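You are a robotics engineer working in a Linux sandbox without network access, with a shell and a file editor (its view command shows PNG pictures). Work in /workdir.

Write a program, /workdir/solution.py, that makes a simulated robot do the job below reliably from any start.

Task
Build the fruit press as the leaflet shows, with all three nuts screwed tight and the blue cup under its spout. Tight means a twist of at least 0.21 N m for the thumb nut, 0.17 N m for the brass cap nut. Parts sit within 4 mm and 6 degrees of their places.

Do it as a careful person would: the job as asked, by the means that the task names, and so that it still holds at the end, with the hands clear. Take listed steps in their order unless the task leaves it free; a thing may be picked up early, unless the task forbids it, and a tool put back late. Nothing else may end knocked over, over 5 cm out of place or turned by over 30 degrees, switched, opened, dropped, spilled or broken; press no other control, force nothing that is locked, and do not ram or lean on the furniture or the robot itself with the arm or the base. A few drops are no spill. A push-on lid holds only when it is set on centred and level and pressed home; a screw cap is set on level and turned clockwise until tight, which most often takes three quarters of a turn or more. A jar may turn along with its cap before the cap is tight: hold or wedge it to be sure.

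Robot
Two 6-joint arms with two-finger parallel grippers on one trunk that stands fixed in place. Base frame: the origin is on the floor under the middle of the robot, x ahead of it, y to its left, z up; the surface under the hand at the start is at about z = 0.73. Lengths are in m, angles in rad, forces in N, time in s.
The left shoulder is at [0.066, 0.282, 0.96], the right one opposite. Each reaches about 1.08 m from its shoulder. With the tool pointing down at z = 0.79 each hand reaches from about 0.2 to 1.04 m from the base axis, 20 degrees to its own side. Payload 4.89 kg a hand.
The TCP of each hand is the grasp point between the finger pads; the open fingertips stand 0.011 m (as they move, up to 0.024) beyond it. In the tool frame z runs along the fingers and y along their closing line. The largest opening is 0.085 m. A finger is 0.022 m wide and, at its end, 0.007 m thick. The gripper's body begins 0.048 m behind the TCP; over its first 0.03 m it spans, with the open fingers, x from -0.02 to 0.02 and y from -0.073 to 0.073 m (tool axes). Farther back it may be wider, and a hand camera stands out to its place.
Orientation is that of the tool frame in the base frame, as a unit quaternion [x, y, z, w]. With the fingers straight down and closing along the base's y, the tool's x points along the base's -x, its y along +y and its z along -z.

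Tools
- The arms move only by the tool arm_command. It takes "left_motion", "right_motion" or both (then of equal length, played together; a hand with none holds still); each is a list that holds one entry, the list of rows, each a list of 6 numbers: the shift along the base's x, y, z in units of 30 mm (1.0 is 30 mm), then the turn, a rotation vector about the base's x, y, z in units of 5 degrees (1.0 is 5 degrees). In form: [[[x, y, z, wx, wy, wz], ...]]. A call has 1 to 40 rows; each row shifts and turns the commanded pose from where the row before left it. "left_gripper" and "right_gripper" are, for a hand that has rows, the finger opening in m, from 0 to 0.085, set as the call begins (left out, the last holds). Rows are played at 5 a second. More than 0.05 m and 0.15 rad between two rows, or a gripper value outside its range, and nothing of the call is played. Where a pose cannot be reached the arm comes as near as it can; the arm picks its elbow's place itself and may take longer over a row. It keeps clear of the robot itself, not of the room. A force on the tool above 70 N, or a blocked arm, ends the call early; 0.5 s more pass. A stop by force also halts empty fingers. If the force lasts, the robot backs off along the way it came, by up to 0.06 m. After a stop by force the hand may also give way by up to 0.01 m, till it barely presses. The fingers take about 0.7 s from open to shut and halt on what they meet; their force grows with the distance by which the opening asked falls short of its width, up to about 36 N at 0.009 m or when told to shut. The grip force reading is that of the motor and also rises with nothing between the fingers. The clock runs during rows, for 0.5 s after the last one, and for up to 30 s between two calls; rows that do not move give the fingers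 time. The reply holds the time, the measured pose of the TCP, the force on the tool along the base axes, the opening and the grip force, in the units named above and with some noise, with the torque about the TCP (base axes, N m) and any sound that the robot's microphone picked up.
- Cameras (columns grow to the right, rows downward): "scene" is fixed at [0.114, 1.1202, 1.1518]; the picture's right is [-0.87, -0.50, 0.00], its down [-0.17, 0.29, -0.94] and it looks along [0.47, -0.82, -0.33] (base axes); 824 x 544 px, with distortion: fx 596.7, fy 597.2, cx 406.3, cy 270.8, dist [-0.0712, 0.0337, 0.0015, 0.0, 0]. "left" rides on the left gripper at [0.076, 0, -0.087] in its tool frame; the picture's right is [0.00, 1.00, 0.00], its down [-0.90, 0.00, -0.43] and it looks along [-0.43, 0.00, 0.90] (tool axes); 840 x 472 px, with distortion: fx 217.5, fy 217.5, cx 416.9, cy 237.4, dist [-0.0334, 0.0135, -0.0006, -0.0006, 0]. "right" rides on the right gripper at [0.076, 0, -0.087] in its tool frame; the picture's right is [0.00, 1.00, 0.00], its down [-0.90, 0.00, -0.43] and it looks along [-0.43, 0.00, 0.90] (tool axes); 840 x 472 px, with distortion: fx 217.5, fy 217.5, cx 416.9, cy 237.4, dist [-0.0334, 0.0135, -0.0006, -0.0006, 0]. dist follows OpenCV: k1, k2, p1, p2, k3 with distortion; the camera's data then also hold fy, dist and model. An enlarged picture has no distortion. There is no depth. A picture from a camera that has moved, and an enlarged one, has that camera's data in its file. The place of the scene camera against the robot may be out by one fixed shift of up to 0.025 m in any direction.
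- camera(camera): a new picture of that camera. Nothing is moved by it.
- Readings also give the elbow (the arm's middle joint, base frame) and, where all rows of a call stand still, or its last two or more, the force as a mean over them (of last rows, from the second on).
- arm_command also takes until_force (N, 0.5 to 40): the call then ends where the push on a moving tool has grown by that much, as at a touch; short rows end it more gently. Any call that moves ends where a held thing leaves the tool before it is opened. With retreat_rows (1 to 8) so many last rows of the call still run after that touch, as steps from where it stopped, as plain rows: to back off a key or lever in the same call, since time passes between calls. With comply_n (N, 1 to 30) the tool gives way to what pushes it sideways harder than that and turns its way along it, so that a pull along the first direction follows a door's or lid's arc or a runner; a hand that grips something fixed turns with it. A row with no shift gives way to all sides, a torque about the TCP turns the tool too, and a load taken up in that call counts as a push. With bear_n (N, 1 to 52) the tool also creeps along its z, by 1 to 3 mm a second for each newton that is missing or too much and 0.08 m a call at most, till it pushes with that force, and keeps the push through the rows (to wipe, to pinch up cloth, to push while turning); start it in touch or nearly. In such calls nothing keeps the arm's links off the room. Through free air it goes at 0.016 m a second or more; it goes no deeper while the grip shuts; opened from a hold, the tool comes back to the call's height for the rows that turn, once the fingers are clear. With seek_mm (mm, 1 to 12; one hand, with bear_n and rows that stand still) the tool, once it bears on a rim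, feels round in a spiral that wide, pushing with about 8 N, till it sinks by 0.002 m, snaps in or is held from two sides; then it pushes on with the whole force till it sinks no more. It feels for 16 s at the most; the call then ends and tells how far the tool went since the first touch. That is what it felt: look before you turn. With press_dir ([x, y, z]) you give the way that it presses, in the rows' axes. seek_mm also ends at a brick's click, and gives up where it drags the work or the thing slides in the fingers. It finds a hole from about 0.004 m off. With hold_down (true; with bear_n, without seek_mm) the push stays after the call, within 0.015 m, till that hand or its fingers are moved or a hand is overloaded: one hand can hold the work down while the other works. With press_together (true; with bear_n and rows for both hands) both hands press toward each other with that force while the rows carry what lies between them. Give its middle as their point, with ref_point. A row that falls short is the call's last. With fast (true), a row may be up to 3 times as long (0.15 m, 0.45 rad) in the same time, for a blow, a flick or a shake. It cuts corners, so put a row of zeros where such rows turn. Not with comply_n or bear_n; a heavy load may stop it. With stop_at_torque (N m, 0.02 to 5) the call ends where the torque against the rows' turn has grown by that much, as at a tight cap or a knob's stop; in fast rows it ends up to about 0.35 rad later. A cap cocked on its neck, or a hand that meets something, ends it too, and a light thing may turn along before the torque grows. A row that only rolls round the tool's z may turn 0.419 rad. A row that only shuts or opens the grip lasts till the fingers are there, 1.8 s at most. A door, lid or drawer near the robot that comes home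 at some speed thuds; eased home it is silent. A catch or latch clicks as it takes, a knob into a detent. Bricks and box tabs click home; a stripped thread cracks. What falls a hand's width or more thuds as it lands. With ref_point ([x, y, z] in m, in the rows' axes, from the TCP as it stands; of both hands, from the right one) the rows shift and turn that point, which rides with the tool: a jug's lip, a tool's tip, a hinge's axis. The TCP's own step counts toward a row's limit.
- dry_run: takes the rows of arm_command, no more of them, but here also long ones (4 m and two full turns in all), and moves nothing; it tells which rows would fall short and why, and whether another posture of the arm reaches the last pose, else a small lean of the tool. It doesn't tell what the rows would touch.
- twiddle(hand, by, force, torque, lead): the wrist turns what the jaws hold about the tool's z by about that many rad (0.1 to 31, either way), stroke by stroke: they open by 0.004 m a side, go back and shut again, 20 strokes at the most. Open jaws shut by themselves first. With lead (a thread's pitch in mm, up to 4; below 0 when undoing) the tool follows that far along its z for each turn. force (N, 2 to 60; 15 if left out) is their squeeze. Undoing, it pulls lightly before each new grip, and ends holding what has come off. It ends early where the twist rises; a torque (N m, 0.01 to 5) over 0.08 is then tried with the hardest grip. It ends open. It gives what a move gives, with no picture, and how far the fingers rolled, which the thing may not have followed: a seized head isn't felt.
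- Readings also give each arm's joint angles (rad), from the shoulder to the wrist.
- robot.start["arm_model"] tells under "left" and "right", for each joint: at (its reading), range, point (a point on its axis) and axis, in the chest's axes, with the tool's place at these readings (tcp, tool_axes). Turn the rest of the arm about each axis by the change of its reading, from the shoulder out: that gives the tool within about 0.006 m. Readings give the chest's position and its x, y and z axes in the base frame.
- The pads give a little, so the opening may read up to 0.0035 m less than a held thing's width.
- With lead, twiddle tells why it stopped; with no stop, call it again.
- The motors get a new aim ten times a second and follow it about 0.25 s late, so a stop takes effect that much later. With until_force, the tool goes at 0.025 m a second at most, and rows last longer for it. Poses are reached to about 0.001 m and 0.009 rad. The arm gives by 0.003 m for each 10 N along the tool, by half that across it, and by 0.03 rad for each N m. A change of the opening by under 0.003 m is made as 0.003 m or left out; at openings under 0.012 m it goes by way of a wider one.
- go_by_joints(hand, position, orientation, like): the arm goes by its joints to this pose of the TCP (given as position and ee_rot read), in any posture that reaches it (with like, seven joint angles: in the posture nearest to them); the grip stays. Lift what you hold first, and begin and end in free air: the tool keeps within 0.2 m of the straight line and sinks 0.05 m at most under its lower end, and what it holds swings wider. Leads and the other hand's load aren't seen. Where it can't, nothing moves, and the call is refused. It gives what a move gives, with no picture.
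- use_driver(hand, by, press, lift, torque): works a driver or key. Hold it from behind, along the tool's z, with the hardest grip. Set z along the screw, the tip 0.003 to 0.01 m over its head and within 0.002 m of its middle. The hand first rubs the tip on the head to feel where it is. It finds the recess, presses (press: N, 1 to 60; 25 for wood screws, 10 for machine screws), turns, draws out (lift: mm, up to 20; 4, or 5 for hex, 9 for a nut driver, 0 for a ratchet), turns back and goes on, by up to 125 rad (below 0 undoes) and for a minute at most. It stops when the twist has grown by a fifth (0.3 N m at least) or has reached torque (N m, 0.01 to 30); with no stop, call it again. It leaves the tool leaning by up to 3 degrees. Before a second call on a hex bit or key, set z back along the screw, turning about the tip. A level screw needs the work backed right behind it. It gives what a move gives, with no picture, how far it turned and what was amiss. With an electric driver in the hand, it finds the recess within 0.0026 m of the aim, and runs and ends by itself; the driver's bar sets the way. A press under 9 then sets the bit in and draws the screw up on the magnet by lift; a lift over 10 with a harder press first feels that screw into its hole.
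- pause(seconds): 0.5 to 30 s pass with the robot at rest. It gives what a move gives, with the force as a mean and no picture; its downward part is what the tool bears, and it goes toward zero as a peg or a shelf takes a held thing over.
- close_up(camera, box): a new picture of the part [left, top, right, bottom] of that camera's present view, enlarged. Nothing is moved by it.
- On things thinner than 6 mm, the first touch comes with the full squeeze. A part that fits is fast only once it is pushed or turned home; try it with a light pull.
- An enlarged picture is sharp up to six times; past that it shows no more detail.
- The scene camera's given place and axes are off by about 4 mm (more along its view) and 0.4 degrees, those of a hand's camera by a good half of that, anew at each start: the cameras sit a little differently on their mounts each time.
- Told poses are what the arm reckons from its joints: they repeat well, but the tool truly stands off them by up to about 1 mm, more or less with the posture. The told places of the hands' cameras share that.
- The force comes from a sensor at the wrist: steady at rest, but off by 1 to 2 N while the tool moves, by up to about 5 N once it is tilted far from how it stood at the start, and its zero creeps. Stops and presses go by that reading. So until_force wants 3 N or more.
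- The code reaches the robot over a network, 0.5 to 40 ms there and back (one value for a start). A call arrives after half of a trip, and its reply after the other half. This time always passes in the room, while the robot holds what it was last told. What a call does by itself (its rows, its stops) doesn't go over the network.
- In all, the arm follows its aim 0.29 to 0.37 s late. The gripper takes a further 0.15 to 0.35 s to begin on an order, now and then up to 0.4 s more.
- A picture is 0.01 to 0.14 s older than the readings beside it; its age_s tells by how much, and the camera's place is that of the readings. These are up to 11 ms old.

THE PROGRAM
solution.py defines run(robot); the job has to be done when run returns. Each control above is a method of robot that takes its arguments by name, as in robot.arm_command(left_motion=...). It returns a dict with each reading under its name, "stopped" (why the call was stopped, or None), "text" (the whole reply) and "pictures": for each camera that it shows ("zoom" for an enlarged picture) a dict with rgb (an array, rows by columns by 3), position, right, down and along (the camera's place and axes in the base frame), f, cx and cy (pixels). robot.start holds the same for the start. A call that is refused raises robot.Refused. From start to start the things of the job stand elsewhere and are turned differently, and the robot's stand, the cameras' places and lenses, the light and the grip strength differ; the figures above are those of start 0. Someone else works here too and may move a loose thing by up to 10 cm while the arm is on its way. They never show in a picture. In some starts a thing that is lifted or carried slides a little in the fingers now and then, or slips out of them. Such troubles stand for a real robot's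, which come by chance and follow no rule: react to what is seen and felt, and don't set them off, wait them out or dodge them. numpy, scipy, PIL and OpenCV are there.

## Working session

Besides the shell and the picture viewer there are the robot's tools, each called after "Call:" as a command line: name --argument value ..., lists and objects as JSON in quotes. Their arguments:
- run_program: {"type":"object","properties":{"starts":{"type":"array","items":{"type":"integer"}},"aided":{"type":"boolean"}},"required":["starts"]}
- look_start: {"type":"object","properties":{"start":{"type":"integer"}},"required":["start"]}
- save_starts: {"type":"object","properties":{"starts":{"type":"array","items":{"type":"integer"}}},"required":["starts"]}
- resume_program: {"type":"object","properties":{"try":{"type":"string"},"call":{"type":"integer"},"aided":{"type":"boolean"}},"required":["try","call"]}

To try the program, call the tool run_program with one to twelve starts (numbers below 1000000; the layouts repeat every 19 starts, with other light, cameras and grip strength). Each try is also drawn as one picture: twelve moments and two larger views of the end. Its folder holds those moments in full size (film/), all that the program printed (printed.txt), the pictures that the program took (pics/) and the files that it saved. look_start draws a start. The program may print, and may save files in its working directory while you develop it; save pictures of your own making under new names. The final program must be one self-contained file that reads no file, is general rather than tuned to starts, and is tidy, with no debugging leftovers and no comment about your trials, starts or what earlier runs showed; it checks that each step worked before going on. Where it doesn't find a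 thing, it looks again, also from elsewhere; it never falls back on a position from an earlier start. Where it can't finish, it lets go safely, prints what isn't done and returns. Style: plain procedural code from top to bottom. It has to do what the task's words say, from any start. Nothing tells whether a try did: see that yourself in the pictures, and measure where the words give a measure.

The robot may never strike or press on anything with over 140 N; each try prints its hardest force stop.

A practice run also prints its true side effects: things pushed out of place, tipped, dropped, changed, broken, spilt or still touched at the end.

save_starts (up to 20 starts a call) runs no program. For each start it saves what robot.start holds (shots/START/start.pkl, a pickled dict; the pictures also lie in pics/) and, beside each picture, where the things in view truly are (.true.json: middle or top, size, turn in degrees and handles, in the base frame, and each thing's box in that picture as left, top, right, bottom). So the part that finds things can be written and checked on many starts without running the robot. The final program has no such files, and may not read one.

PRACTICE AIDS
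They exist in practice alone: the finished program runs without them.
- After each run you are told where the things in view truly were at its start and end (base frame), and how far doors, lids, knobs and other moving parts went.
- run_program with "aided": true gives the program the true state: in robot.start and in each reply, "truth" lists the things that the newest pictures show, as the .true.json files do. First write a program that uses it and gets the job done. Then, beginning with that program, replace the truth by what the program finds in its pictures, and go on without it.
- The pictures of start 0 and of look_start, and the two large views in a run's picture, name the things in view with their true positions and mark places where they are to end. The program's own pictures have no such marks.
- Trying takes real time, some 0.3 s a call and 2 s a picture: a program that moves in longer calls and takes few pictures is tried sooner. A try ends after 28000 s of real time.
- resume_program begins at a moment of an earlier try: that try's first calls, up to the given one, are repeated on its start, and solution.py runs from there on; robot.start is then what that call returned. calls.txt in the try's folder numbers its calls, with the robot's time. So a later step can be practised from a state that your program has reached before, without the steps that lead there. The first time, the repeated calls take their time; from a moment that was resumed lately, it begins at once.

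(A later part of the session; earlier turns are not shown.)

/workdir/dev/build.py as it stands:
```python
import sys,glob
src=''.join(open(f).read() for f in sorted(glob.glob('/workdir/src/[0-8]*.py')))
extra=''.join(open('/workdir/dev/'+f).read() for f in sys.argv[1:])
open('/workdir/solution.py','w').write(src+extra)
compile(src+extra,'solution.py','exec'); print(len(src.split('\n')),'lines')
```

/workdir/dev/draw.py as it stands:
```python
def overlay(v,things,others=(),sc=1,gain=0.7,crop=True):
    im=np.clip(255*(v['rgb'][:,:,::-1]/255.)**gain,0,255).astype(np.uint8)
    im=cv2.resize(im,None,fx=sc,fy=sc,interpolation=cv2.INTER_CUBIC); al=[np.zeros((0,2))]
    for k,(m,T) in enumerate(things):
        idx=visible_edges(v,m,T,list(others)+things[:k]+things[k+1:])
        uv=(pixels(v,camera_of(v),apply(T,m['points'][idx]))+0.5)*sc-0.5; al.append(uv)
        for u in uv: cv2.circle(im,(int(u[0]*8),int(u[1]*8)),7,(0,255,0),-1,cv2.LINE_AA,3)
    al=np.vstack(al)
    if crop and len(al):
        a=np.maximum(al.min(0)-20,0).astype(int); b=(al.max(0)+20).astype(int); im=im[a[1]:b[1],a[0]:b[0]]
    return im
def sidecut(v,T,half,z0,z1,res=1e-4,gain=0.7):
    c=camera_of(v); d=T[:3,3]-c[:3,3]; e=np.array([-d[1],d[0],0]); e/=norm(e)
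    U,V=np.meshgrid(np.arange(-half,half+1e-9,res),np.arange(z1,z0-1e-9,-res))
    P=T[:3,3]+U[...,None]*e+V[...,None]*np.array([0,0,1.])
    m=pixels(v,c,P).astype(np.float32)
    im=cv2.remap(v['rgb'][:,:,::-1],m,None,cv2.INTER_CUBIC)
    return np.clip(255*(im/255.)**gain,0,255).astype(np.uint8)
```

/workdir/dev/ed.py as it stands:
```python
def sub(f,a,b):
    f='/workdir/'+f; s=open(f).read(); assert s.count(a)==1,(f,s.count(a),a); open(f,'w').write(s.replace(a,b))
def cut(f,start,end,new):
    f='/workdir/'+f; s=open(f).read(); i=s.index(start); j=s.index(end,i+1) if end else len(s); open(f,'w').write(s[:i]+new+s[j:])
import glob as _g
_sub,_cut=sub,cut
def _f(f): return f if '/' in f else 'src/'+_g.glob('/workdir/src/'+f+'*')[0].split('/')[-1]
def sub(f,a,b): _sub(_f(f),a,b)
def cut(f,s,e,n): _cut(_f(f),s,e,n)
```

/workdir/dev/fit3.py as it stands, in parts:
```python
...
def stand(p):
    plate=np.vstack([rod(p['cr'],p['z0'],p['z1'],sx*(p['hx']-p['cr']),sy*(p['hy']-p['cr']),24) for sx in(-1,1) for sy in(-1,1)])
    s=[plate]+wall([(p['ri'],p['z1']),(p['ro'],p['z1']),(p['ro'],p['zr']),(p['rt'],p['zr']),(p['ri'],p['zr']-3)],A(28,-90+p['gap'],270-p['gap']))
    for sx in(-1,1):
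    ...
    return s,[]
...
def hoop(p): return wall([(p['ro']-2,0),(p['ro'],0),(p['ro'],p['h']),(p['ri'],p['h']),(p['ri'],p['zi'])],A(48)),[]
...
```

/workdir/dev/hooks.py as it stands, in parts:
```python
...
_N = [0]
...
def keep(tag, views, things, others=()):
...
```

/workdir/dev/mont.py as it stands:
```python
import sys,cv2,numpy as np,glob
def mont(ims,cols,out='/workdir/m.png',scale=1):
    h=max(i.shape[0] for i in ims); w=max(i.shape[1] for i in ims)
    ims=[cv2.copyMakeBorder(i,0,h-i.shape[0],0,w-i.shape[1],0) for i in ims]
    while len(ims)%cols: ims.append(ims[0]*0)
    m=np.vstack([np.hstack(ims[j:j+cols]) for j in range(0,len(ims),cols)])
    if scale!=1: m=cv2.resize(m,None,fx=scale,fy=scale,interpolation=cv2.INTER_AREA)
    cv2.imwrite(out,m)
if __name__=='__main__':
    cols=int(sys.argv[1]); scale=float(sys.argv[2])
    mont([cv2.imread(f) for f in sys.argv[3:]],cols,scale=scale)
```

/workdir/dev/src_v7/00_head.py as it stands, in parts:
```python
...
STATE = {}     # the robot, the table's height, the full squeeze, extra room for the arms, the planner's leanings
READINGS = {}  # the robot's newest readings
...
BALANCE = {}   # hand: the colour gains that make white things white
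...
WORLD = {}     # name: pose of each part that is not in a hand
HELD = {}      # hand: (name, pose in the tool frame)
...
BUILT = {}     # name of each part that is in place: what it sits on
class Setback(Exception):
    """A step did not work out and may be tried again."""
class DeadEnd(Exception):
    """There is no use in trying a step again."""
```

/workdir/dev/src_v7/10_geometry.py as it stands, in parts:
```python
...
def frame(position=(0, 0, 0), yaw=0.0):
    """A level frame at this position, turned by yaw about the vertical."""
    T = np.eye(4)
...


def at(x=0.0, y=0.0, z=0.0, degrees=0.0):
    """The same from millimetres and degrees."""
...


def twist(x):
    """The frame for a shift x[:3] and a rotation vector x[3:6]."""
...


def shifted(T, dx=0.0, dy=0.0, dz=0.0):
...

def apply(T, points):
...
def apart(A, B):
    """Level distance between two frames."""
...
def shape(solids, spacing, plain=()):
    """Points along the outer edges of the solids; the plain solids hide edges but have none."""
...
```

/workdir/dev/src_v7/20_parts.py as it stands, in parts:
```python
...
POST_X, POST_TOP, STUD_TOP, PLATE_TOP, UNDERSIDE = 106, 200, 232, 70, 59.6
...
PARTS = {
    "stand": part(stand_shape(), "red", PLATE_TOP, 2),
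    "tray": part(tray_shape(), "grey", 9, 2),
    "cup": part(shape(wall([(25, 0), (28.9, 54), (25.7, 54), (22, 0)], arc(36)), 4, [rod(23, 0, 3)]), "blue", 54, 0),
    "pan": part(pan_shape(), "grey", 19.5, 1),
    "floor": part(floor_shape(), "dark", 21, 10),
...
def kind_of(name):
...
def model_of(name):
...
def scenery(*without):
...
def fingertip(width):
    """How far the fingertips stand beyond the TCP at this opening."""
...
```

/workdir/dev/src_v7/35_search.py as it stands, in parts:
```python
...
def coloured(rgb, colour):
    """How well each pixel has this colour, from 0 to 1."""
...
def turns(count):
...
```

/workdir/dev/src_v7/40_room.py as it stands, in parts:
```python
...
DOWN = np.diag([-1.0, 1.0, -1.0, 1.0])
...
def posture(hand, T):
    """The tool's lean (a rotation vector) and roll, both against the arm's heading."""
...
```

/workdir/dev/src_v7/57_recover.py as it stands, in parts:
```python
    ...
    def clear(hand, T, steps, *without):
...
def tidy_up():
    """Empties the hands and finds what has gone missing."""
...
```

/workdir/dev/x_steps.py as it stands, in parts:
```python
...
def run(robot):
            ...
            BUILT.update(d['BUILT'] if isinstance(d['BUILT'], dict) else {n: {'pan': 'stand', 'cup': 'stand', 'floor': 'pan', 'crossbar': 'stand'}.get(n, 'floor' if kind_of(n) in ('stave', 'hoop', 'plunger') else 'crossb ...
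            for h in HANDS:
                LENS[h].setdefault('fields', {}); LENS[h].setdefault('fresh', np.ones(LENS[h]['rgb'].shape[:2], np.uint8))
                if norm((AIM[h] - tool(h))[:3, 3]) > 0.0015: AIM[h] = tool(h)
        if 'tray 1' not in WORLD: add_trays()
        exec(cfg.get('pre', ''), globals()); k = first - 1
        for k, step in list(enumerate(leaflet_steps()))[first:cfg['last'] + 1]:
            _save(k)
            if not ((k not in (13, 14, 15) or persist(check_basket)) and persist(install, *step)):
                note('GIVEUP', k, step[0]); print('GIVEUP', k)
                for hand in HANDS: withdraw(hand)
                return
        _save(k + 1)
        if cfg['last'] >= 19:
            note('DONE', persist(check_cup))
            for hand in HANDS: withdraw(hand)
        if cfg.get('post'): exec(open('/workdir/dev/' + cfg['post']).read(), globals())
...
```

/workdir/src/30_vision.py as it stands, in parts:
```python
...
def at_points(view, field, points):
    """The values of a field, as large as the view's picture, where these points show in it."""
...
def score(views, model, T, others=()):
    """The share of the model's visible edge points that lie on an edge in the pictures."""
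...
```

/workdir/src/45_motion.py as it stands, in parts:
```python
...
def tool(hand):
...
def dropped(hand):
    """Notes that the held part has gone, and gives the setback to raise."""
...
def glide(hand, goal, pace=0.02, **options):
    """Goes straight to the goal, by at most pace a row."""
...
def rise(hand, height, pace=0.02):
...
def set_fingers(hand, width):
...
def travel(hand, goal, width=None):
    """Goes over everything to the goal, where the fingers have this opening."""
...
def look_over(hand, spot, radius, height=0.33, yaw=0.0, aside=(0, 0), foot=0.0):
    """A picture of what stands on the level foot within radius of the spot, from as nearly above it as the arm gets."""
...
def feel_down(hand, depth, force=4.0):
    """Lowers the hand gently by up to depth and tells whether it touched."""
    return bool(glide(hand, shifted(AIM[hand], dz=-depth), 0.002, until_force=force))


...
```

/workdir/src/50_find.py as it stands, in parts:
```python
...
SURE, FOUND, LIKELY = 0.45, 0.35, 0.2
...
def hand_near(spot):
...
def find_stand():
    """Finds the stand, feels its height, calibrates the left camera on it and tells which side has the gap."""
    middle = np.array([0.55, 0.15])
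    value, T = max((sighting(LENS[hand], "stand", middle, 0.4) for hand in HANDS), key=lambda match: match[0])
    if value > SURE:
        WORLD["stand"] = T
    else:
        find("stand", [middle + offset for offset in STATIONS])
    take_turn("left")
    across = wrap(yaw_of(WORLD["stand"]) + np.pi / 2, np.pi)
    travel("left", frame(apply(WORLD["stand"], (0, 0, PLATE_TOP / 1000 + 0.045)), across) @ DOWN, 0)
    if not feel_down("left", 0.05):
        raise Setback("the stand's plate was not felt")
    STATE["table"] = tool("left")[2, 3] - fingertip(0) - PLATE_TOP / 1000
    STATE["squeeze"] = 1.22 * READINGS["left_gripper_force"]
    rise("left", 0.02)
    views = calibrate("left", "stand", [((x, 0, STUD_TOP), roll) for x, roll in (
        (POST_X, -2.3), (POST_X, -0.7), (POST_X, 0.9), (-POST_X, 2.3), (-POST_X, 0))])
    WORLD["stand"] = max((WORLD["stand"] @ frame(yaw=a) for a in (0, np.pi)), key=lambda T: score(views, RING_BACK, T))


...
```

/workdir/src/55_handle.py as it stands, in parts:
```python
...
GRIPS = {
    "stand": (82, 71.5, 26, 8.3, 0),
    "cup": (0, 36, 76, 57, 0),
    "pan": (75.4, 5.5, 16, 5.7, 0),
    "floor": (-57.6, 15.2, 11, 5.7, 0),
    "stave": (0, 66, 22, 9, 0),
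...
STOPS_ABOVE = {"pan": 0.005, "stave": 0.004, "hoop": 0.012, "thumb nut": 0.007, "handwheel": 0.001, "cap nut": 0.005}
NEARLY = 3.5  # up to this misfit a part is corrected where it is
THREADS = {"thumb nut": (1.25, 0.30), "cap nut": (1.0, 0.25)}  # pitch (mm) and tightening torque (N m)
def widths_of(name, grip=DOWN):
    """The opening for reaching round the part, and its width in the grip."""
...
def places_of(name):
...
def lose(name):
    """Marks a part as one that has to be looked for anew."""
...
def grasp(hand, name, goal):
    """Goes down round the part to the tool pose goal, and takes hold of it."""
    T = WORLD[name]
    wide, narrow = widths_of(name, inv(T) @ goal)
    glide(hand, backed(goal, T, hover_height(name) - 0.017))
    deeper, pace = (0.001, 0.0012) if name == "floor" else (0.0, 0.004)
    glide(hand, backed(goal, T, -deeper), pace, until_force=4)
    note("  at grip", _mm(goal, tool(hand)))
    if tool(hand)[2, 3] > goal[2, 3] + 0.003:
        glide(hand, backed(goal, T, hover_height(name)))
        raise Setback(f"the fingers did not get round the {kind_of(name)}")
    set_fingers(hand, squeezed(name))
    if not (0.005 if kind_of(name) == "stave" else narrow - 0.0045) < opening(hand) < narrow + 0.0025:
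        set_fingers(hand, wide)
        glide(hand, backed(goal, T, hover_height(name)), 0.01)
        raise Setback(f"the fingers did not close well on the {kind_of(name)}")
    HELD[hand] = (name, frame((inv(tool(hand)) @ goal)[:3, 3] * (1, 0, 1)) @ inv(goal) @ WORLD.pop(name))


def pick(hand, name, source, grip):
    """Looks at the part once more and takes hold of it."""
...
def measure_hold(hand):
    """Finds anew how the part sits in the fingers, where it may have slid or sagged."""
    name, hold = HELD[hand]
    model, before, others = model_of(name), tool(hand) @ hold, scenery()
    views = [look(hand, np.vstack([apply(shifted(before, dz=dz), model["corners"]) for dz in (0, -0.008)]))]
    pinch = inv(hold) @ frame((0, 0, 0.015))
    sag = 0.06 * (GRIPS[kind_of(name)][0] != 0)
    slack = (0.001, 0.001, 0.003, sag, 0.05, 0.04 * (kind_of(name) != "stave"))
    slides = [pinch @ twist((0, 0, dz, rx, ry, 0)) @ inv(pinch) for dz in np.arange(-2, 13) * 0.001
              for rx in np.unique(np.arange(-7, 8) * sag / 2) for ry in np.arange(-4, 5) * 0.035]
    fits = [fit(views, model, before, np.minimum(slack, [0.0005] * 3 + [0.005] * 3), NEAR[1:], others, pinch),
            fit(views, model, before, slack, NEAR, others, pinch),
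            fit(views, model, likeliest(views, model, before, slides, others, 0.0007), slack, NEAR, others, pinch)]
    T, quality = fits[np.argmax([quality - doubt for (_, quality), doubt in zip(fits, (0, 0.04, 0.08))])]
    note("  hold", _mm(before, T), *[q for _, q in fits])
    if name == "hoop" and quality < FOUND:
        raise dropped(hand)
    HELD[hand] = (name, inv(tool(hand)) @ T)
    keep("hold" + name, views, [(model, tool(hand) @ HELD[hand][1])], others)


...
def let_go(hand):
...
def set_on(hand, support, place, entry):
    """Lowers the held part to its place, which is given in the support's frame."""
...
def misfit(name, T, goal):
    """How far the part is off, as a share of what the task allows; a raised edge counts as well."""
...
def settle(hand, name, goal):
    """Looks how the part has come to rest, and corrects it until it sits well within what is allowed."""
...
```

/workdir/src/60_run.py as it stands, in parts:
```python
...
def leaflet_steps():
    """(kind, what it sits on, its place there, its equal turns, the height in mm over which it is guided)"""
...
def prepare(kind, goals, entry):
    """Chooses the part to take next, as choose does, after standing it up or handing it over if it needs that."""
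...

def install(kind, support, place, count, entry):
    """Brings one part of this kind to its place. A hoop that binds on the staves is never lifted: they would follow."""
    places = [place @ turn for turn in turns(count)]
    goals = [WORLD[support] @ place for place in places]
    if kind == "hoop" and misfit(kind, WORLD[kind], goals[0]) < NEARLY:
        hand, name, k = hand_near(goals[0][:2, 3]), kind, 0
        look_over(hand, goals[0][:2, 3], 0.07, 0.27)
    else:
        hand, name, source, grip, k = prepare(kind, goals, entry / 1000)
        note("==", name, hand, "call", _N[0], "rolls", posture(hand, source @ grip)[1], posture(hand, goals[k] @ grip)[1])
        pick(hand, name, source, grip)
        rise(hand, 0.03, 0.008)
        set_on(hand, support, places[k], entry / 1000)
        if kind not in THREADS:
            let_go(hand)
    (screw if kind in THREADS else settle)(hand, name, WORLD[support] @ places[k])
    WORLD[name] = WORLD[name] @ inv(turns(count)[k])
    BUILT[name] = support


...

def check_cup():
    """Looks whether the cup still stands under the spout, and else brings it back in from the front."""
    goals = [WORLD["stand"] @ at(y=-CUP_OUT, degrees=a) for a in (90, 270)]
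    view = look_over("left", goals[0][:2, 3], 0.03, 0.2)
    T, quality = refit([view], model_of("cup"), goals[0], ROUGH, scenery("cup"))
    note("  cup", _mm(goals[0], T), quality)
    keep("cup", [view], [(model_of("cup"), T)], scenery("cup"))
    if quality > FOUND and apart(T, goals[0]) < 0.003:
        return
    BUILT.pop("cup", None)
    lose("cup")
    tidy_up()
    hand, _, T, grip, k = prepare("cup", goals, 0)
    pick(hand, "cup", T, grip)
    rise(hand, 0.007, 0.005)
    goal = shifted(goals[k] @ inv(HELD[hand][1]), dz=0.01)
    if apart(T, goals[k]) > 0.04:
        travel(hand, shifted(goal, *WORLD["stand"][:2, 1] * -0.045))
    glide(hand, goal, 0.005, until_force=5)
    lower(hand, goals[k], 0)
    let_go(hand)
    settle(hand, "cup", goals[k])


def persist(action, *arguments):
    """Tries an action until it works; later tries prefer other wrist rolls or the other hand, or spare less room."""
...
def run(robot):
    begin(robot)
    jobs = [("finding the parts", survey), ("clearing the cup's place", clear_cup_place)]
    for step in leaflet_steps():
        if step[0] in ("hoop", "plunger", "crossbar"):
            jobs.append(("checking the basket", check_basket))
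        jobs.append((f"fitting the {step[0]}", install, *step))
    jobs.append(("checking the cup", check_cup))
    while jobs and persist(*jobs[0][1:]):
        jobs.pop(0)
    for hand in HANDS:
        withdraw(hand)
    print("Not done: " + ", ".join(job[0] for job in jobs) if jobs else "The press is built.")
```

```bash
cd /workdir; ls runs/065_start122/ov/*slots* runs/065_start125/ov/*slots* runs/065_start125/ov/*setplunger*; awk '/^STEP 14/,/^STEP 15/' runs/065_start125/log.txt | cut -c1-170 | grep -v "^    #.*n=[0-9]*  \["; python dev/mont.py 2 0.9 $(ls runs/065_start122/ov/*slots* | head -2) $(ls runs/065_start125/ov/*slots* | tail -2)
```

```text
runs/065_start122/ov/0311_slots_0.jpg
runs/065_start122/ov/0335_slots_0.jpg
runs/065_start122/ov/0380_slots_0.jpg
runs/065_start125/ov/0328_slots_0.jpg
runs/065_start125/ov/0352_slots_0.jpg
runs/065_start125/ov/0368_setplunger_0.jpg
runs/065_start125/ov/0368_setplunger_1.jpg
runs/065_start125/ov/0375_setplunger_0.jpg
runs/065_start125/ov/0375_setplunger_1.jpg
runs/065_start125/ov/0382_setplunger_0.jpg
runs/065_start125/ov/0382_setplunger_1.jpg
runs/065_start125/ov/0405_slots_0.jpg
STEP 14 after call 349 real 697
    #351 583s arm l n=2 {'left_gripper': 0.085} [0.6227, 0.1947, 1.0105] F [0.6, 0.6, 0.9] w 0.0851 0.0 
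  slots [1. 1. 1. 1. 1. 1. 1. 1. 1. 1.]
  measured hoop [0.4 -1.3 0.8 | 0.2 -0.4 -0.0] 0.75 z 151.77
  levelled [0.4 -1.3 0.8 | 0.0 0.0 0.0] 0.75
  misfit hoop 0.39
== plunger left call 355 rolls 0.04 -0.11
    #356 587s arm l n=2 {'left_gripper': 0.048} [0.6227, 0.2647, 1.0606] F [0.7, 0.8, 0.9] w 0.0485 0.0 
  measured plunger [0.2 -0.0 -0.6 | 0.1 0.0 0.0] 0.54 z 4.44
  levelled [0.2 -0.1 -0.6 | 0.0 0.0 0.0] 0.54
    #362 596s arm l n=10 {'until_force': 4} [0.6617, 0.4175, 0.8265] F [0.6, 0.5, 1.6] w 0.0485 0.1 
  at grip [0.1 0.3 0.3 | -0.1 0.2 -0.7]
    #363 598s arm l n=2 {'left_gripper': 0.0} [0.6612, 0.4172, 0.8258] F [0.3, 0.2, 1.5] w 0.032 29.0 
  hold [-0.1 0.2 0.7 | -0.1 -0.2 0.0] 0.55 0.55 0.55
  support stand [0.3 0.1 0.0 | 0.0 0.0 -0.0] 0.65
    #371 608s arm l n=31 {'until_force': 10} [0.547, 0.1928, 0.9863] F [0.0, 0.2, -0.3] w 0.032 29.1 stopped in row 6 (left hand): TOUCH
  down [1.0 -1.3 70.6 | -0.3 -0.1 -0.8]
  hold [-0.7 -1.2 0.2 | -0.1 -0.3 0.0] 0.47 0.47 0.35
  support stand [-0.1 0.0 0.0 | 0.0 0.0 0.0] 0.66
    #378 615s arm l n=31 {'until_force': 10} [0.548, 0.1943, 0.9848] F [0.5, 0.4, -0.3] w 0.0323 28.8 stopped in row 7 (left hand): TOUCH
  down [1.0 -1.0 69.3 | -0.1 0.0 -0.8]
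  hold [-0.6 -0.7 0.9 | -0.0 -0.0 0.0] 0.44 0.45 0.45
  support stand [-0.2 -0.2 0.0 | 0.0 0.0 -0.0] 0.67
    #385 626s arm l n=31 {'until_force': 10} [0.549, 0.1944, 0.9148] F [0.6, 0.7, 1.3] w 0.032 29.1 stopped in row 30 (left hand): TOUCH
  down [0.6 -1.1 0.2 | -0.0 -0.2 -0.8]
    #386 628s arm l n=2 {'left_gripper': 0.048} [0.549, 0.1944, 0.9148] F [0.6, 0.7, 0.8] w 0.0479 0.0 
  measured plunger [3.0 0.3 -0.1 | 0.0 -0.2 0.0] 0.59 z 94.93
  levelled [2.8 0.3 -0.1 | 0.0 0.0 0.0] 0.58
  misfit plunger 0.71
    #393 638s arm l n=9 {'until_force': 4} [0.5487, 0.1944, 0.9162] F [0.3, 1.0, 1.3] w 0.0479 0.1 
  at grip [0.3 0.0 -0.5 | -0.1 -0.1 -0.8]
    #394 639s arm l n=2 {'left_gripper': 0.0} [0.5488, 0.1944, 0.9163] F [0.0, 1.0, 1.5] w 0.032 29.0 
    #396 642s arm l n=3 {'until_force': 10} [0.5459, 0.1939, 0.9183] F [0.6, 1.2, -0.1] w 0.032 29.0 
    #397 643s arm l n=5 {'until_force': 10} [0.546, 0.1939, 0.9163] F [0.8, 1.0, 1.4] w 0.032 28.7 stopped in row 4 (left hand): TOUCH
  down [0.1 -0.1 -0.1 | -0.1 -0.1 -0.8]
    #398 644s arm l n=2 {'left_gripper': 0.048} [0.546, 0.1939, 0.9163] F [1.0, 1.4, 0.7] w 0.0479 0.1 
  measured plunger [0.4 -0.4 -0.2 | 0.0 -0.2 -0.0] 0.59 z 94.78
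  levelled [0.2 -0.4 -0.2 | 0.0 0.0 -0.0] 0.58
  misfit plunger 0.13
STEP 15 after call 402 real 777
```

View /workdir/m.png

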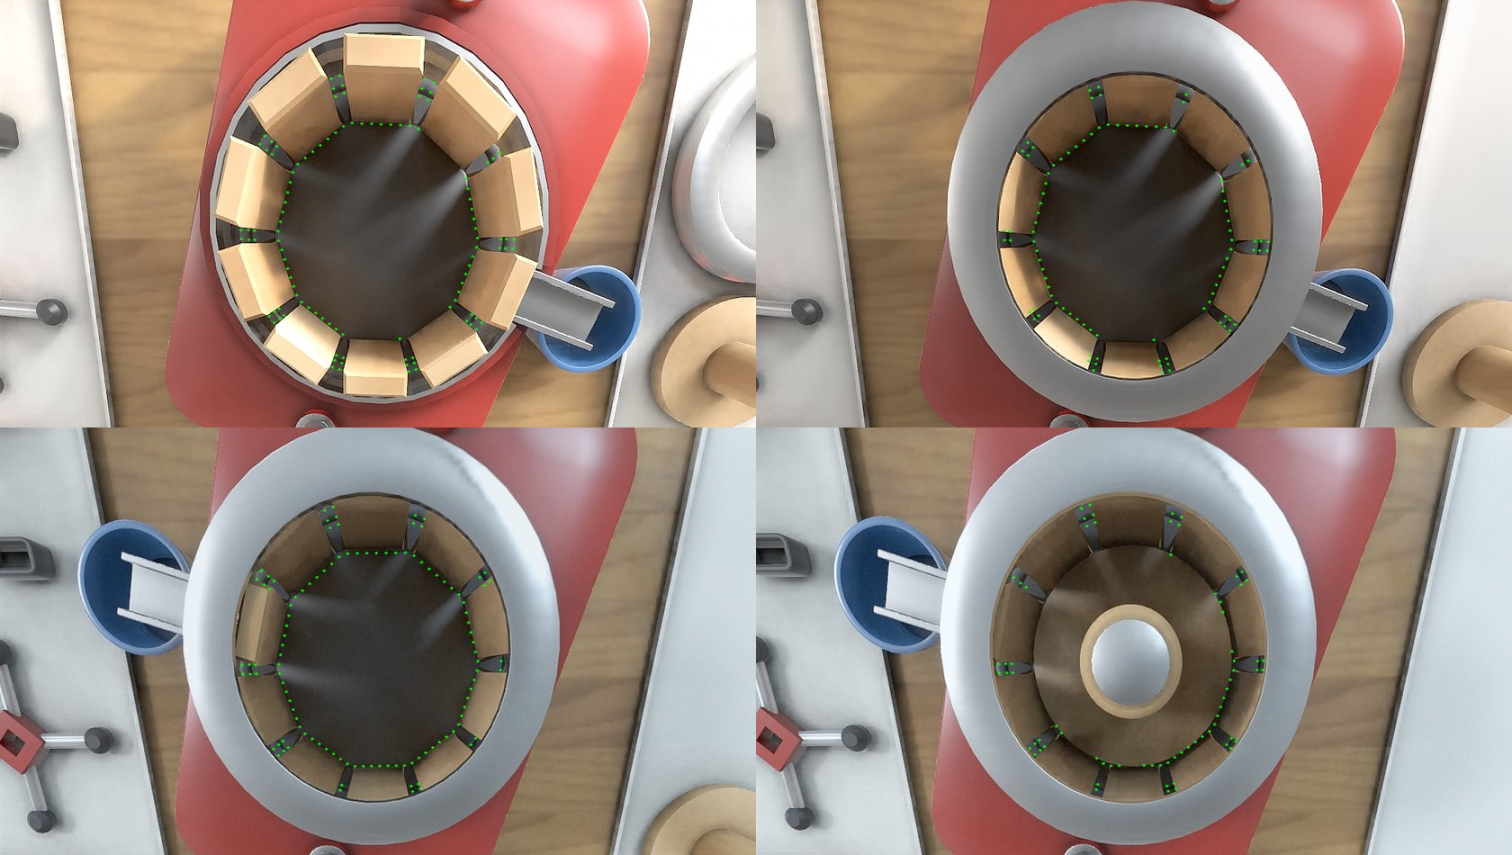

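```bash
cd /workdir; ls runs/065_start125/pics | grep png | tr '\n' ' ' | cut -c1-900; echo; ls runs/065_start125/ | tr '\n' ' '; python dev/mont.py 2 0.9 $(ls runs/065_start125/ov/*slots* | head -1) $(ls runs/065_start125/ov/*mhoop* | tail -7 | head -3)
```

```text
000_left.png 000_right.png 000_scene.png 011_zoom.png 012_zoom.png 015_zoom.png 016_zoom.png 018_zoom.png 019_zoom.png 022_zoom.png 023_zoom.png 026_zoom.png 027_zoom.png 030_zoom.png 033_zoom.png 037_zoom.png 041_zoom.png 042_zoom.png 045_zoom.png 046_zoom.png 049_zoom.png 050_zoom.png 052_zoom.png 053_zoom.png 057_zoom.png 061_zoom.png 063_zoom.png 074_zoom.png 076_zoom.png 079_zoom.png 083_zoom.png 086_zoom.png 093_zoom.png 099_zoom.png 101_zoom.png 105_zoom.png 107_zoom.png 114_zoom.png 115_zoom.png 116_zoom.png 123_zoom.png 125_zoom.png 129_zoom.png 131_zoom.png 138_zoom.png 139_zoom.png 140_zoom.png 146_zoom.png 148_zoom.png 152_zoom.png 154_zoom.png 161_zoom.png 162_zoom.png 163_zoom.png 169_zoom.png 171_zoom.png 174_zoom.png 176_zoom.png 182_zoom.png 183_zoom.png 184_zoom.png 191_zoom.png 193_zoom.png 195_zoom.png 197_zoom.png 204_zoom.png 205_zoom.png 206_zoom.png 213_zoom.png 2

calls.txt film film.png log.txt ov pics printed.txt solution.py state00.pkl state01.pkl state02.pkl state03.pkl state04.pkl state05.pkl state06.pkl state07.pkl state08.pkl state09.pkl state10.pkl state11.pkl state12.pkl state13.pkl state14.pkl state15.pkl state16.pkl state17.pkl state18.pkl state19.pkl state20.pkl stateC.pkl stateS457.pkl 
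```

View /workdir/m.png

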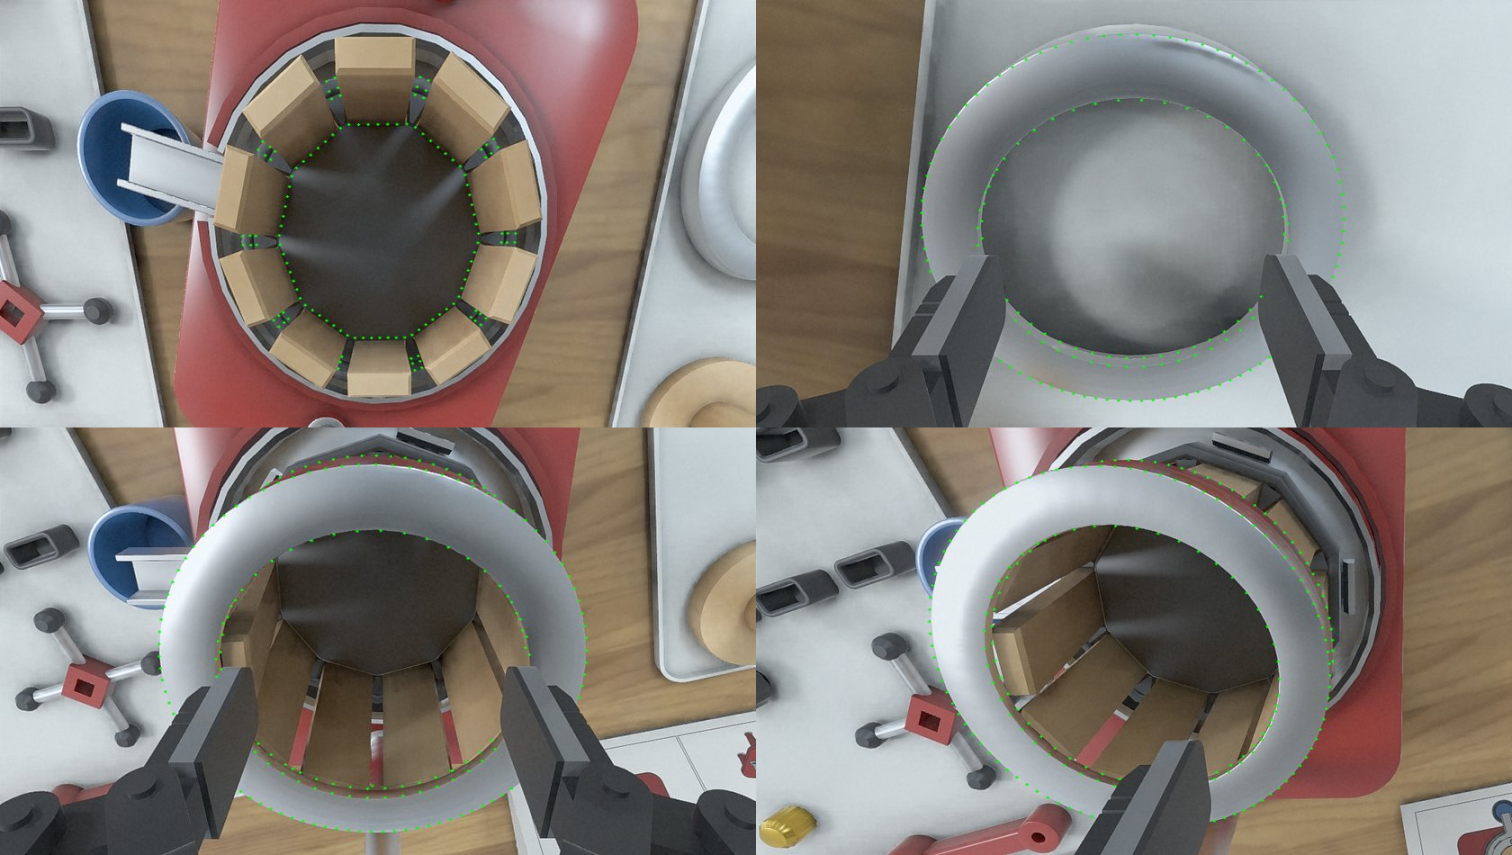

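```bash
cd /workdir; cat > dev/t_lean2.py <<'EOF'
import glob, json, pickle, re, sys
exec(''.join(open(f).read() for f in sorted(glob.glob('/workdir/src/[0-8]*.py'))))
note = keep = lambda *a, **k: None
def load(run, n):
    j = json.load(open('%s/pics/%03d_zoom.json' % (run, n))); rgb = cv2.imread('%s/pics/%03d_zoom.png' % (run, n))[..., ::-1].copy()
    told = frame(j['position']); told[:3, :3] = Rotation.from_matrix(np.c_[j['right'], j['down'], j['along']]).as_matrix()
    return dict(j, rgb=rgb, told=told, hand='left', blurred={}, fields={}, fingers=[], fresh=np.ones(rgb.shape[:2], np.uint8))
for run in sorted(glob.glob('/workdir/runs/065_start*')):
    d = pickle.load(open(run + '/state14.pkl', 'rb'))
    for n in ('MOUNT', 'WORLD', 'BALANCE', 'BUILT'): globals()[n].clear(); globals()[n].update(d[n])
    STATE.update(d['STATE'])
    n = int(sorted(glob.glob(run + '/ov/*slots*'))[1].split('/')[-1][:4])
    view = load(run, n)
    out = []
    for place in places_of('stave'):
        vals = [score([view], PARTS['stave'], place @ at(y=y) @ twist((0, 0, 0, lean, 0, 0)), [(PARTS['hoop'], WORLD['hoop'])]) for y in (-0.7, 0, 0.7, 1.4) for lean in np.arange(0.06, 0.15, 0.008)]
        up = [score([view], PARTS['stave'], place @ at(y=y) @ twist((0, 0, 0, lean, 0, 0)), [(PARTS['hoop'], WORLD['hoop'])]) for y in (0, 0.7, 1.4) for lean in np.arange(-0.03, 0.035, 0.01)]
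        out.append('%.2f/%.2f(%.3f)' % (max(vals), max(up), np.arange(0.06, 0.15, 0.008)[np.argmax(vals) % 12]))
    print(run[-3:], *out)
EOF
python dev/t_lean2.py
```

```text
115 0.00/0.00(0.060) 0.03/0.00(0.140) 0.02/0.00(0.148) 0.20/0.32(0.148) 0.05/0.02(0.100) 0.09/0.08(0.060) 0.34/0.09(0.140) 0.25/0.46(0.060) 0.33/0.55(0.060) 0.18/0.65(0.108)Traceback (most recent call last):
  File "/workdir/dev/t_lean2.py", line 13, in <module>
    view = load(run, n)
  File "/workdir/dev/t_lean2.py", line 5, in load
    j = json.load(open('%s/pics/%03d_zoom.json' % (run, n))); rgb = cv2.imread('%s/pics/%03d_zoom.png' % (run, n))[..., ::-1].copy()
                  ~~~~^^^^^^^^^^^^^^^^^^^^^^^^^^^^^^^^^^^^^
FileNotFoundError: [Errno 2] No such file or directory: '/workdir/runs/065_start116/pics/347_zoom.json'
```

```bash
cd /workdir; python - <<'EOF'
s=open('dev/t_lean2.py').read()
s=s.replace("    view = load(run, n)\n","""    k = sum('close_up' in l for l in open(run + '/calls.txt') if l.split()[0].isdigit() and int(l.split()[0]) <= n)
    view = load(run, int(sorted(glob.glob(run + '/pics/*_zoom.png'))[k - 1].split('/')[-1][:3]))
    print(np.round(view['position'], 3), end=' ')
""")
open('dev/t_lean2.py','w').write(s)
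EOF
python dev/t_lean2.py
```

```text
[0.672 0.153 1.097] 115 0.23/0.16(0.124) 0.19/0.18(0.132) 0.15/0.14(0.084) 0.23/0.25(0.084) 0.21/0.17(0.148) 0.18/0.14(0.132) 0.26/0.44(0.060) 0.21/0.10(0.132) 0.26/0.31(0.068) 0.21/0.36(0.148)
[0.67  0.248 1.096] 116 0.18/0.31(0.148) 0.25/0.32(0.084) 0.17/0.21(0.124) 0.19/0.18(0.092) 0.15/0.17(0.132) 0.12/0.17(0.140) 0.18/0.15(0.148) 0.17/0.24(0.148) 0.17/0.14(0.140) 0.17/0.21(0.108)
[0.457 0.153 1.098] 117 0.32/0.31(0.124) 0.18/0.23(0.148) 0.21/0.15(0.124) 0.31/0.35(0.084) 0.28/0.17(0.076) 0.29/0.16(0.116) 0.18/0.23(0.148) 0.23/0.11(0.132) 0.13/0.12(0.148) 0.24/0.08(0.140)
[0.552 0.245 1.097] 118 0.26/0.17(0.068) 0.26/0.09(0.140) 0.19/0.19(0.092) 0.28/0.09(0.148) 0.21/0.12(0.140) 0.19/0.23(0.148) 0.19/0.14(0.140) 0.22/0.21(0.148) 0.18/0.13(0.148) 0.18/0.17(0.148)
[0.615 0.252 1.097] 119 0.30/0.12(0.116) 0.24/0.14(0.076) 0.33/0.04(0.132) 0.26/0.11(0.124) 0.26/0.65(0.076) 0.38/0.55(0.084) 0.20/0.16(0.132) 0.37/0.49(0.084) 0.19/0.15(0.148) 0.19/0.41(0.148)
[0.616 0.2   1.098] 120 0.20/0.15(0.132) 0.25/0.10(0.132) 0.16/0.11(0.140) 0.18/0.07(0.124) 0.15/0.14(0.132) 0.35/0.62(0.092) 0.17/0.09(0.148) 0.22/0.23(0.148) 0.28/0.18(0.140) 0.17/0.15(0.148)
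[0.559 0.149 1.096] 121 0.22/0.26(0.140) 0.19/0.19(0.140) 0.25/0.29(0.084) 0.18/0.21(0.140) 0.18/0.17(0.148) 0.19/0.12(0.140) 0.16/0.15(0.140) 0.18/0.12(0.140) 0.23/0.18(0.132) 0.23/0.30(0.092)
[0.504 0.242 1.098] 122 0.28/0.50(0.148) 0.21/0.26(0.148) 0.32/0.29(0.148) 0.16/0.32(0.068) 0.24/0.10(0.148) 0.26/0.14(0.124) 0.19/0.15(0.148) 0.18/0.17(0.068) 0.21/0.29(0.140) 0.24/0.21(0.140)
[0.503 0.304 1.097] 123 0.20/0.18(0.148) 0.21/0.20(0.148) 0.20/0.29(0.132) 0.20/0.22(0.076) 0.18/0.13(0.132) 0.22/0.18(0.148) 0.22/0.17(0.140) 0.18/0.15(0.148) 0.24/0.18(0.132) 0.20/0.17(0.148)
[0.473 0.143 1.097] 124 0.27/0.20(0.140) 0.24/0.20(0.148) 0.30/0.17(0.148) 0.17/0.25(0.100) 0.22/0.17(0.116) 0.20/0.19(0.068) 0.19/0.17(0.140) 0.17/0.18(0.116) 0.25/0.10(0.132) 0.21/0.16(0.140)
[0.548 0.195 1.098] 125 0.20/0.22(0.148) 0.19/0.20(0.148) 0.20/0.17(0.148) 0.20/0.13(0.148) 0.20/0.16(0.132) 0.18/0.23(0.140) 0.18/0.18(0.076) 0.14/0.19(0.076) 0.17/0.16(0.132) 0.53/0.31(0.068)
[0.496 0.248 1.097] 126 0.23/0.38(0.084) 0.28/0.38(0.100) 0.16/0.20(0.124) 0.29/0.16(0.148) 0.18/0.21(0.124) 0.22/0.21(0.148) 0.26/0.14(0.140) 0.23/0.16(0.124) 0.18/0.14(0.132) 0.19/0.20(0.140)
```

```bash
cd /workdir; cp -r src dev/src_v8_before; cat > /tmp/e4.py <<'EOF'
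import sys; sys.path.insert(0,'/workdir/dev')
from ed import *
cut('60_run','def install(','def check_cup():','''def check_hoop():
    """Looks how the hoop sits on the staves, and sets it right. It is never lifted off: a stave might follow."""
    goal = places_of("hoop")[0]
    hand = hand_near(goal[:2, 3])
    look_over(hand, goal[:2, 3], 0.07, 0.27)
    settle(hand, "hoop", goal)
    BUILT["hoop"] = "stand"


def install(kind, support, place, count, entry):
    """Brings one part of this kind to its place."""
    places = [place @ turn for turn in turns(count)]
    goals = [WORLD[support] @ place for place in places]
    if kind == "hoop" and misfit(kind, WORLD[kind], goals[0]) < NEARLY:
        return check_hoop()
    hand, name, source, grip, k = prepare(kind, goals, entry / 1000)
    note("==", name, hand, "call", _N[0], "rolls", posture(hand, source @ grip)[1], posture(hand, goals[k] @ grip)[1])
    pick(hand, name, source, grip)
    rise(hand, 0.03, 0.008)
    set_on(hand, support, places[k], entry / 1000)
    if kind not in THREADS:
        let_go(hand)
    (screw if kind in THREADS else settle)(hand, name, WORLD[support] @ places[k])
    WORLD[name] = WORLD[name] @ inv(turns(count)[k])
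    BUILT[name] = support


def slot_is_empty(view, slot):
    """Whether the view shows neither wood nor its glare where the stave should stand."""
    wood = np.maximum(coloured(view["rgb"] * BALANCE[view["hand"]], "wood"), view["rgb"][..., 0] > 235)
    points = list(product((-0.006, 0, 0.006), [0], np.linspace(0.025, 0.06, 6)))
    note("  slot", at_points(view, wood, apply(slot, points)).mean())
    return at_points(view, wood, apply(slot, points)).mean() < 0.3


def leans_in(view, slot):
    """Whether the view shows the stave's top sticking out from under the hoop."""
    poses = [slot @ at(y=y) @ twist((0, 0, 0, lean, 0, 0))
             for y in (-0.7, 0, 0.7, 1.4) for lean in np.arange(0.044, 0.12, 0.008)]
    note("  leans", max(score([view], PARTS["stave"], T, [(PARTS["hoop"], WORLD["hoop"])]) for T in poses))
    return max(score([view], PARTS["stave"], T, [(PARTS["hoop"], WORLD["hoop"])]) for T in poses) > 0.4


def push_out(hand, slot):
    """Stands a leaning stave up from inside the basket, with the side of the shut fingers."""
    start = min((slot @ at(0, -30, 78 + 1000 * fingertip(0), turn) @ DOWN for turn in (90, -90)),
                key=lambda T: abs(posture(hand, T)[1]))
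    travel(hand, shifted(start, dz=0.03), 0)
    if not glide(hand, start, 0.004, until_force=4):
        glide(hand, shifted(start, *0.0145 * slot[:2, 1]), 0.002, until_force=4)
        glide(hand, start, 0.005)
    rise(hand, 0.03)


def check_staves():
    """Looks straight down into the basket, refills an empty slot, and clears the plunger's way once the hoop is on."""
    hand = hand_near(WORLD["floor"][:2, 3])
    view = look_over(hand, WORLD["floor"][:2, 3], 0.055, 0.17, aside=(0.031, 0), foot=0.11)
    keep("slots", [view], [(model_of("floor"), WORLD["floor"])], scenery("floor"))
    for step, slot in zip([step for step in leaflet_steps() if step[0] == "stave"], places_of("stave")):
        if slot_is_empty(view, slot):
            if "hoop" in BUILT:
                raise DeadEnd("a stave has left its slot under the hoop")
            for name in [name for name in BUILT if apart(WORLD[name], slot) < 0.012]:
                del BUILT[name]
                lose(name)
            tidy_up()
            install(*step)
        elif "hoop" in BUILT and leans_in(view, slot):
            push_out(hand, slot)


''')
sub('60_run','''        if step[0] in ("hoop", "plunger", "crossbar"):
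            jobs.append(("checking the basket", check_basket))
        jobs.append((f"fitting the {step[0]}", install, *step))
''','''        if step[0] in ("hoop", "plunger"):
            jobs.append(("checking the staves", check_staves))
        jobs.append((f"fitting the {step[0]}", install, *step))
        if step[0] == "plunger":
            jobs.append(("checking the hoop", check_hoop))
''')
sub('dev/x_steps.py','''(k not in (13, 14, 15) or persist(check_basket))''','''(k not in (13, 14, 15) or persist(check_hoop if k == 15 else check_staves))''')
sub('50_find','''    if not feel_down("left", 0.05):
        raise Setback("the stand's plate was not felt")
    STATE["table"] = tool("left")[2, 3] - fingertip(0) - PLATE_TOP / 1000
    STATE["squeeze"] = 1.22 * READINGS["left_gripper_force"]
''','''    STATE["squeeze"] = 1.22 * READINGS["left_gripper_force"]
    if not feel_down("left", 0.05):
        raise Setback("the stand's plate was not felt")
    STATE["table"] = tool("left")[2, 3] - fingertip(0) - PLATE_TOP / 1000
''')
sub('45_motion','dz=-depth), 0.002, until_force=force))','dz=-depth), 0.0013, until_force=force))')
sub('55_handle','''    HELD[hand] = (name, frame((inv(tool(hand)) @ goal)[:3, 3] * (1, 0, 1)) @ inv(goal) @ WORLD.pop(name))
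''','''    offset = (inv(tool(hand)) @ goal)[:3, 3] * (1, 0, 1) - (0, 0, HOOP_RISE * (name == "hoop"))
    HELD[hand] = (name, frame(offset) @ inv(goal) @ WORLD.pop(name))
''')
sub('55_handle','''NEARLY = 3.5 ''','''HOOP_RISE = 0.0037  # the fingertips draw back as they spread, and take the hoop along
NEARLY = 3.5 ''')
sub('55_handle','''    sag = 0.06 * (GRIPS[kind_of(name)][0] != 0)
''','''    sag = 0.06 * (name in ("pan", "floor", "hoop"))
''')
sub('55_handle','''    if name == "hoop" and quality < FOUND:
        raise dropped(hand)
''','''    if name == "hoop" and quality < FOUND:
        set_fingers(hand, widths_of(name)[0])
        raise dropped(hand)
''')
EOF
python /tmp/e4.py; python dev/build.py hooks.py x_steps.py; echo '{"first":14,"last":15,"from":"065_start125","limit":1500}' > dev/cfg.json; grep -n "STEP 1[345]" runs/065_start125/log.txt; for s in 115 116 117 118 119 120 121 122 123 124 125 126; do sed -n '3,5p' runs/065_start$s/log.txt | sed 's/.* w /w /' | cut -c1-14 | tr '\n' '|'; echo; done
```

```text
2052 lines
374:STEP 13 after call 325 real 662
402:STEP 14 after call 349 real 697
463:STEP 15 after call 402 real 777
w 0.0 23.9 |w 0.0 24.1 |w 0.0 24.3 sto|
w 0.0 23.8 |w 0.0 23.2 |w 0.0 23.2 sto|
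w 0.0 34.3 |w 0.0 34.9 |w 0.0 35.3 sto|
w 0.0 31.5 |w 0.0 31.6 |w 0.0 31.4 sto|
w 0.0 17.9 |w 0.0 17.8 |w 0.0 17.9 sto|
w 0.0 19.2 |w 0.0 19.2 |w 0.0 19.1 sto|
w 0.0 31.0 |w 0.0 31.1 |w 0.0 31.0 sto|
w 0.0 23.7 |w 0.0 23.8 |w 0.0 23.4 sto|
w 0.0 21.7 |w 0.0 20.5 |w 0.0 21.0 sto|
w 0.0 27.3 |w 0.0 27.0 |w 0.0 0.1 stop|
w 0.0 23.5 |w 0.0 23.6 |w 0.0 22.5 sto|
w 0.0 26.9 |w 0.0 27.3 |w 0.0 26.5 sto|
```

Call:
resume_program --try "065_start125" --call 349

```text
start 125: the program ran to its end; ended at 671 s after 57 calls; force stops 0; side effects: none; picture: runs/066_start125/film.png
truly, at the start (base frame, m): fruit press stand middle [0.544, 0.188, 0.846], turned -16.0 degrees; tasting cup middle [0.398, 0.485, 0.762], turned -119.0 degrees; juice pan middle [0.613, 0.586, 0.746], turned -92.0 degrees; basket floor middle [0.443, 0.612, 0.745], turned -92.0 degrees; wooden stave middle [0.42, -0.003, 0.779], turned -90.0 degrees; wooden stave middle [0.42, -0.059, 0.779], turned -90.0 degrees; wooden stave middle [0.42, -0.115, 0.779], turned -90.0 degrees; wooden stave middle [0.42, -0.171, 0.779], turned -90.0 degrees; wooden stave middle [0.42, -0.227, 0.779], turned -90.0 degrees; wooden stave middle [0.49, -0.003, 0.779], turned -90.0 degrees; wooden stave middle [0.49, -0.059, 0.779], turned -90.0 degrees; wooden stave middle [0.49, -0.115, 0.779], turned -90.0 degrees; wooden stave middle [0.49, -0.171, 0.779], turned -90.0 degrees; wooden stave middle [0.49, -0.227, 0.779], turned -90.0 degrees; basket hoop middle [0.51, 0.433, 0.745], turned -92.0 degrees; press plunger middle [0.661, 0.418, 0.78], turned 84.0 degrees
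truly, at the end (base frame, m): fruit press stand middle [0.546, 0.195, 0.846], turned -16.0 degrees; tasting cup middle [0.51, 0.075, 0.757], turned 105.0 degrees; juice pan middle [0.54, 0.175, 0.811], turned -17.0 degrees; basket floor middle [0.546, 0.195, 0.814], turned -126.0 degrees; wooden stave middle [0.562, 0.241, 0.853], turned -18.0 degrees; wooden stave middle [0.587, 0.224, 0.853], turned -54.0 degrees; wooden stave middle [0.506, 0.224, 0.853], turned 54.0 degrees; wooden stave middle [0.587, 0.165, 0.853], turned 54.0 degrees; wooden stave middle [0.562, 0.147, 0.853], turned 18.0 degrees; wooden stave middle [0.531, 0.242, 0.853], turned 17.0 degrees; wooden stave middle [0.597, 0.195, 0.853], turned -90.0 degrees; wooden stave middle [0.496, 0.194, 0.853], turned -90.0 degrees; wooden stave middle [0.506, 0.165, 0.853], turned -54.0 degrees; wooden stave middle [0.531, 0.148, 0.853], turned -18.0 degrees; basket hoop middle [0.546, 0.194, 0.891], turned -124.0 degrees; press plunger middle [0.546, 0.196, 0.87], turned 53.0 degrees
```

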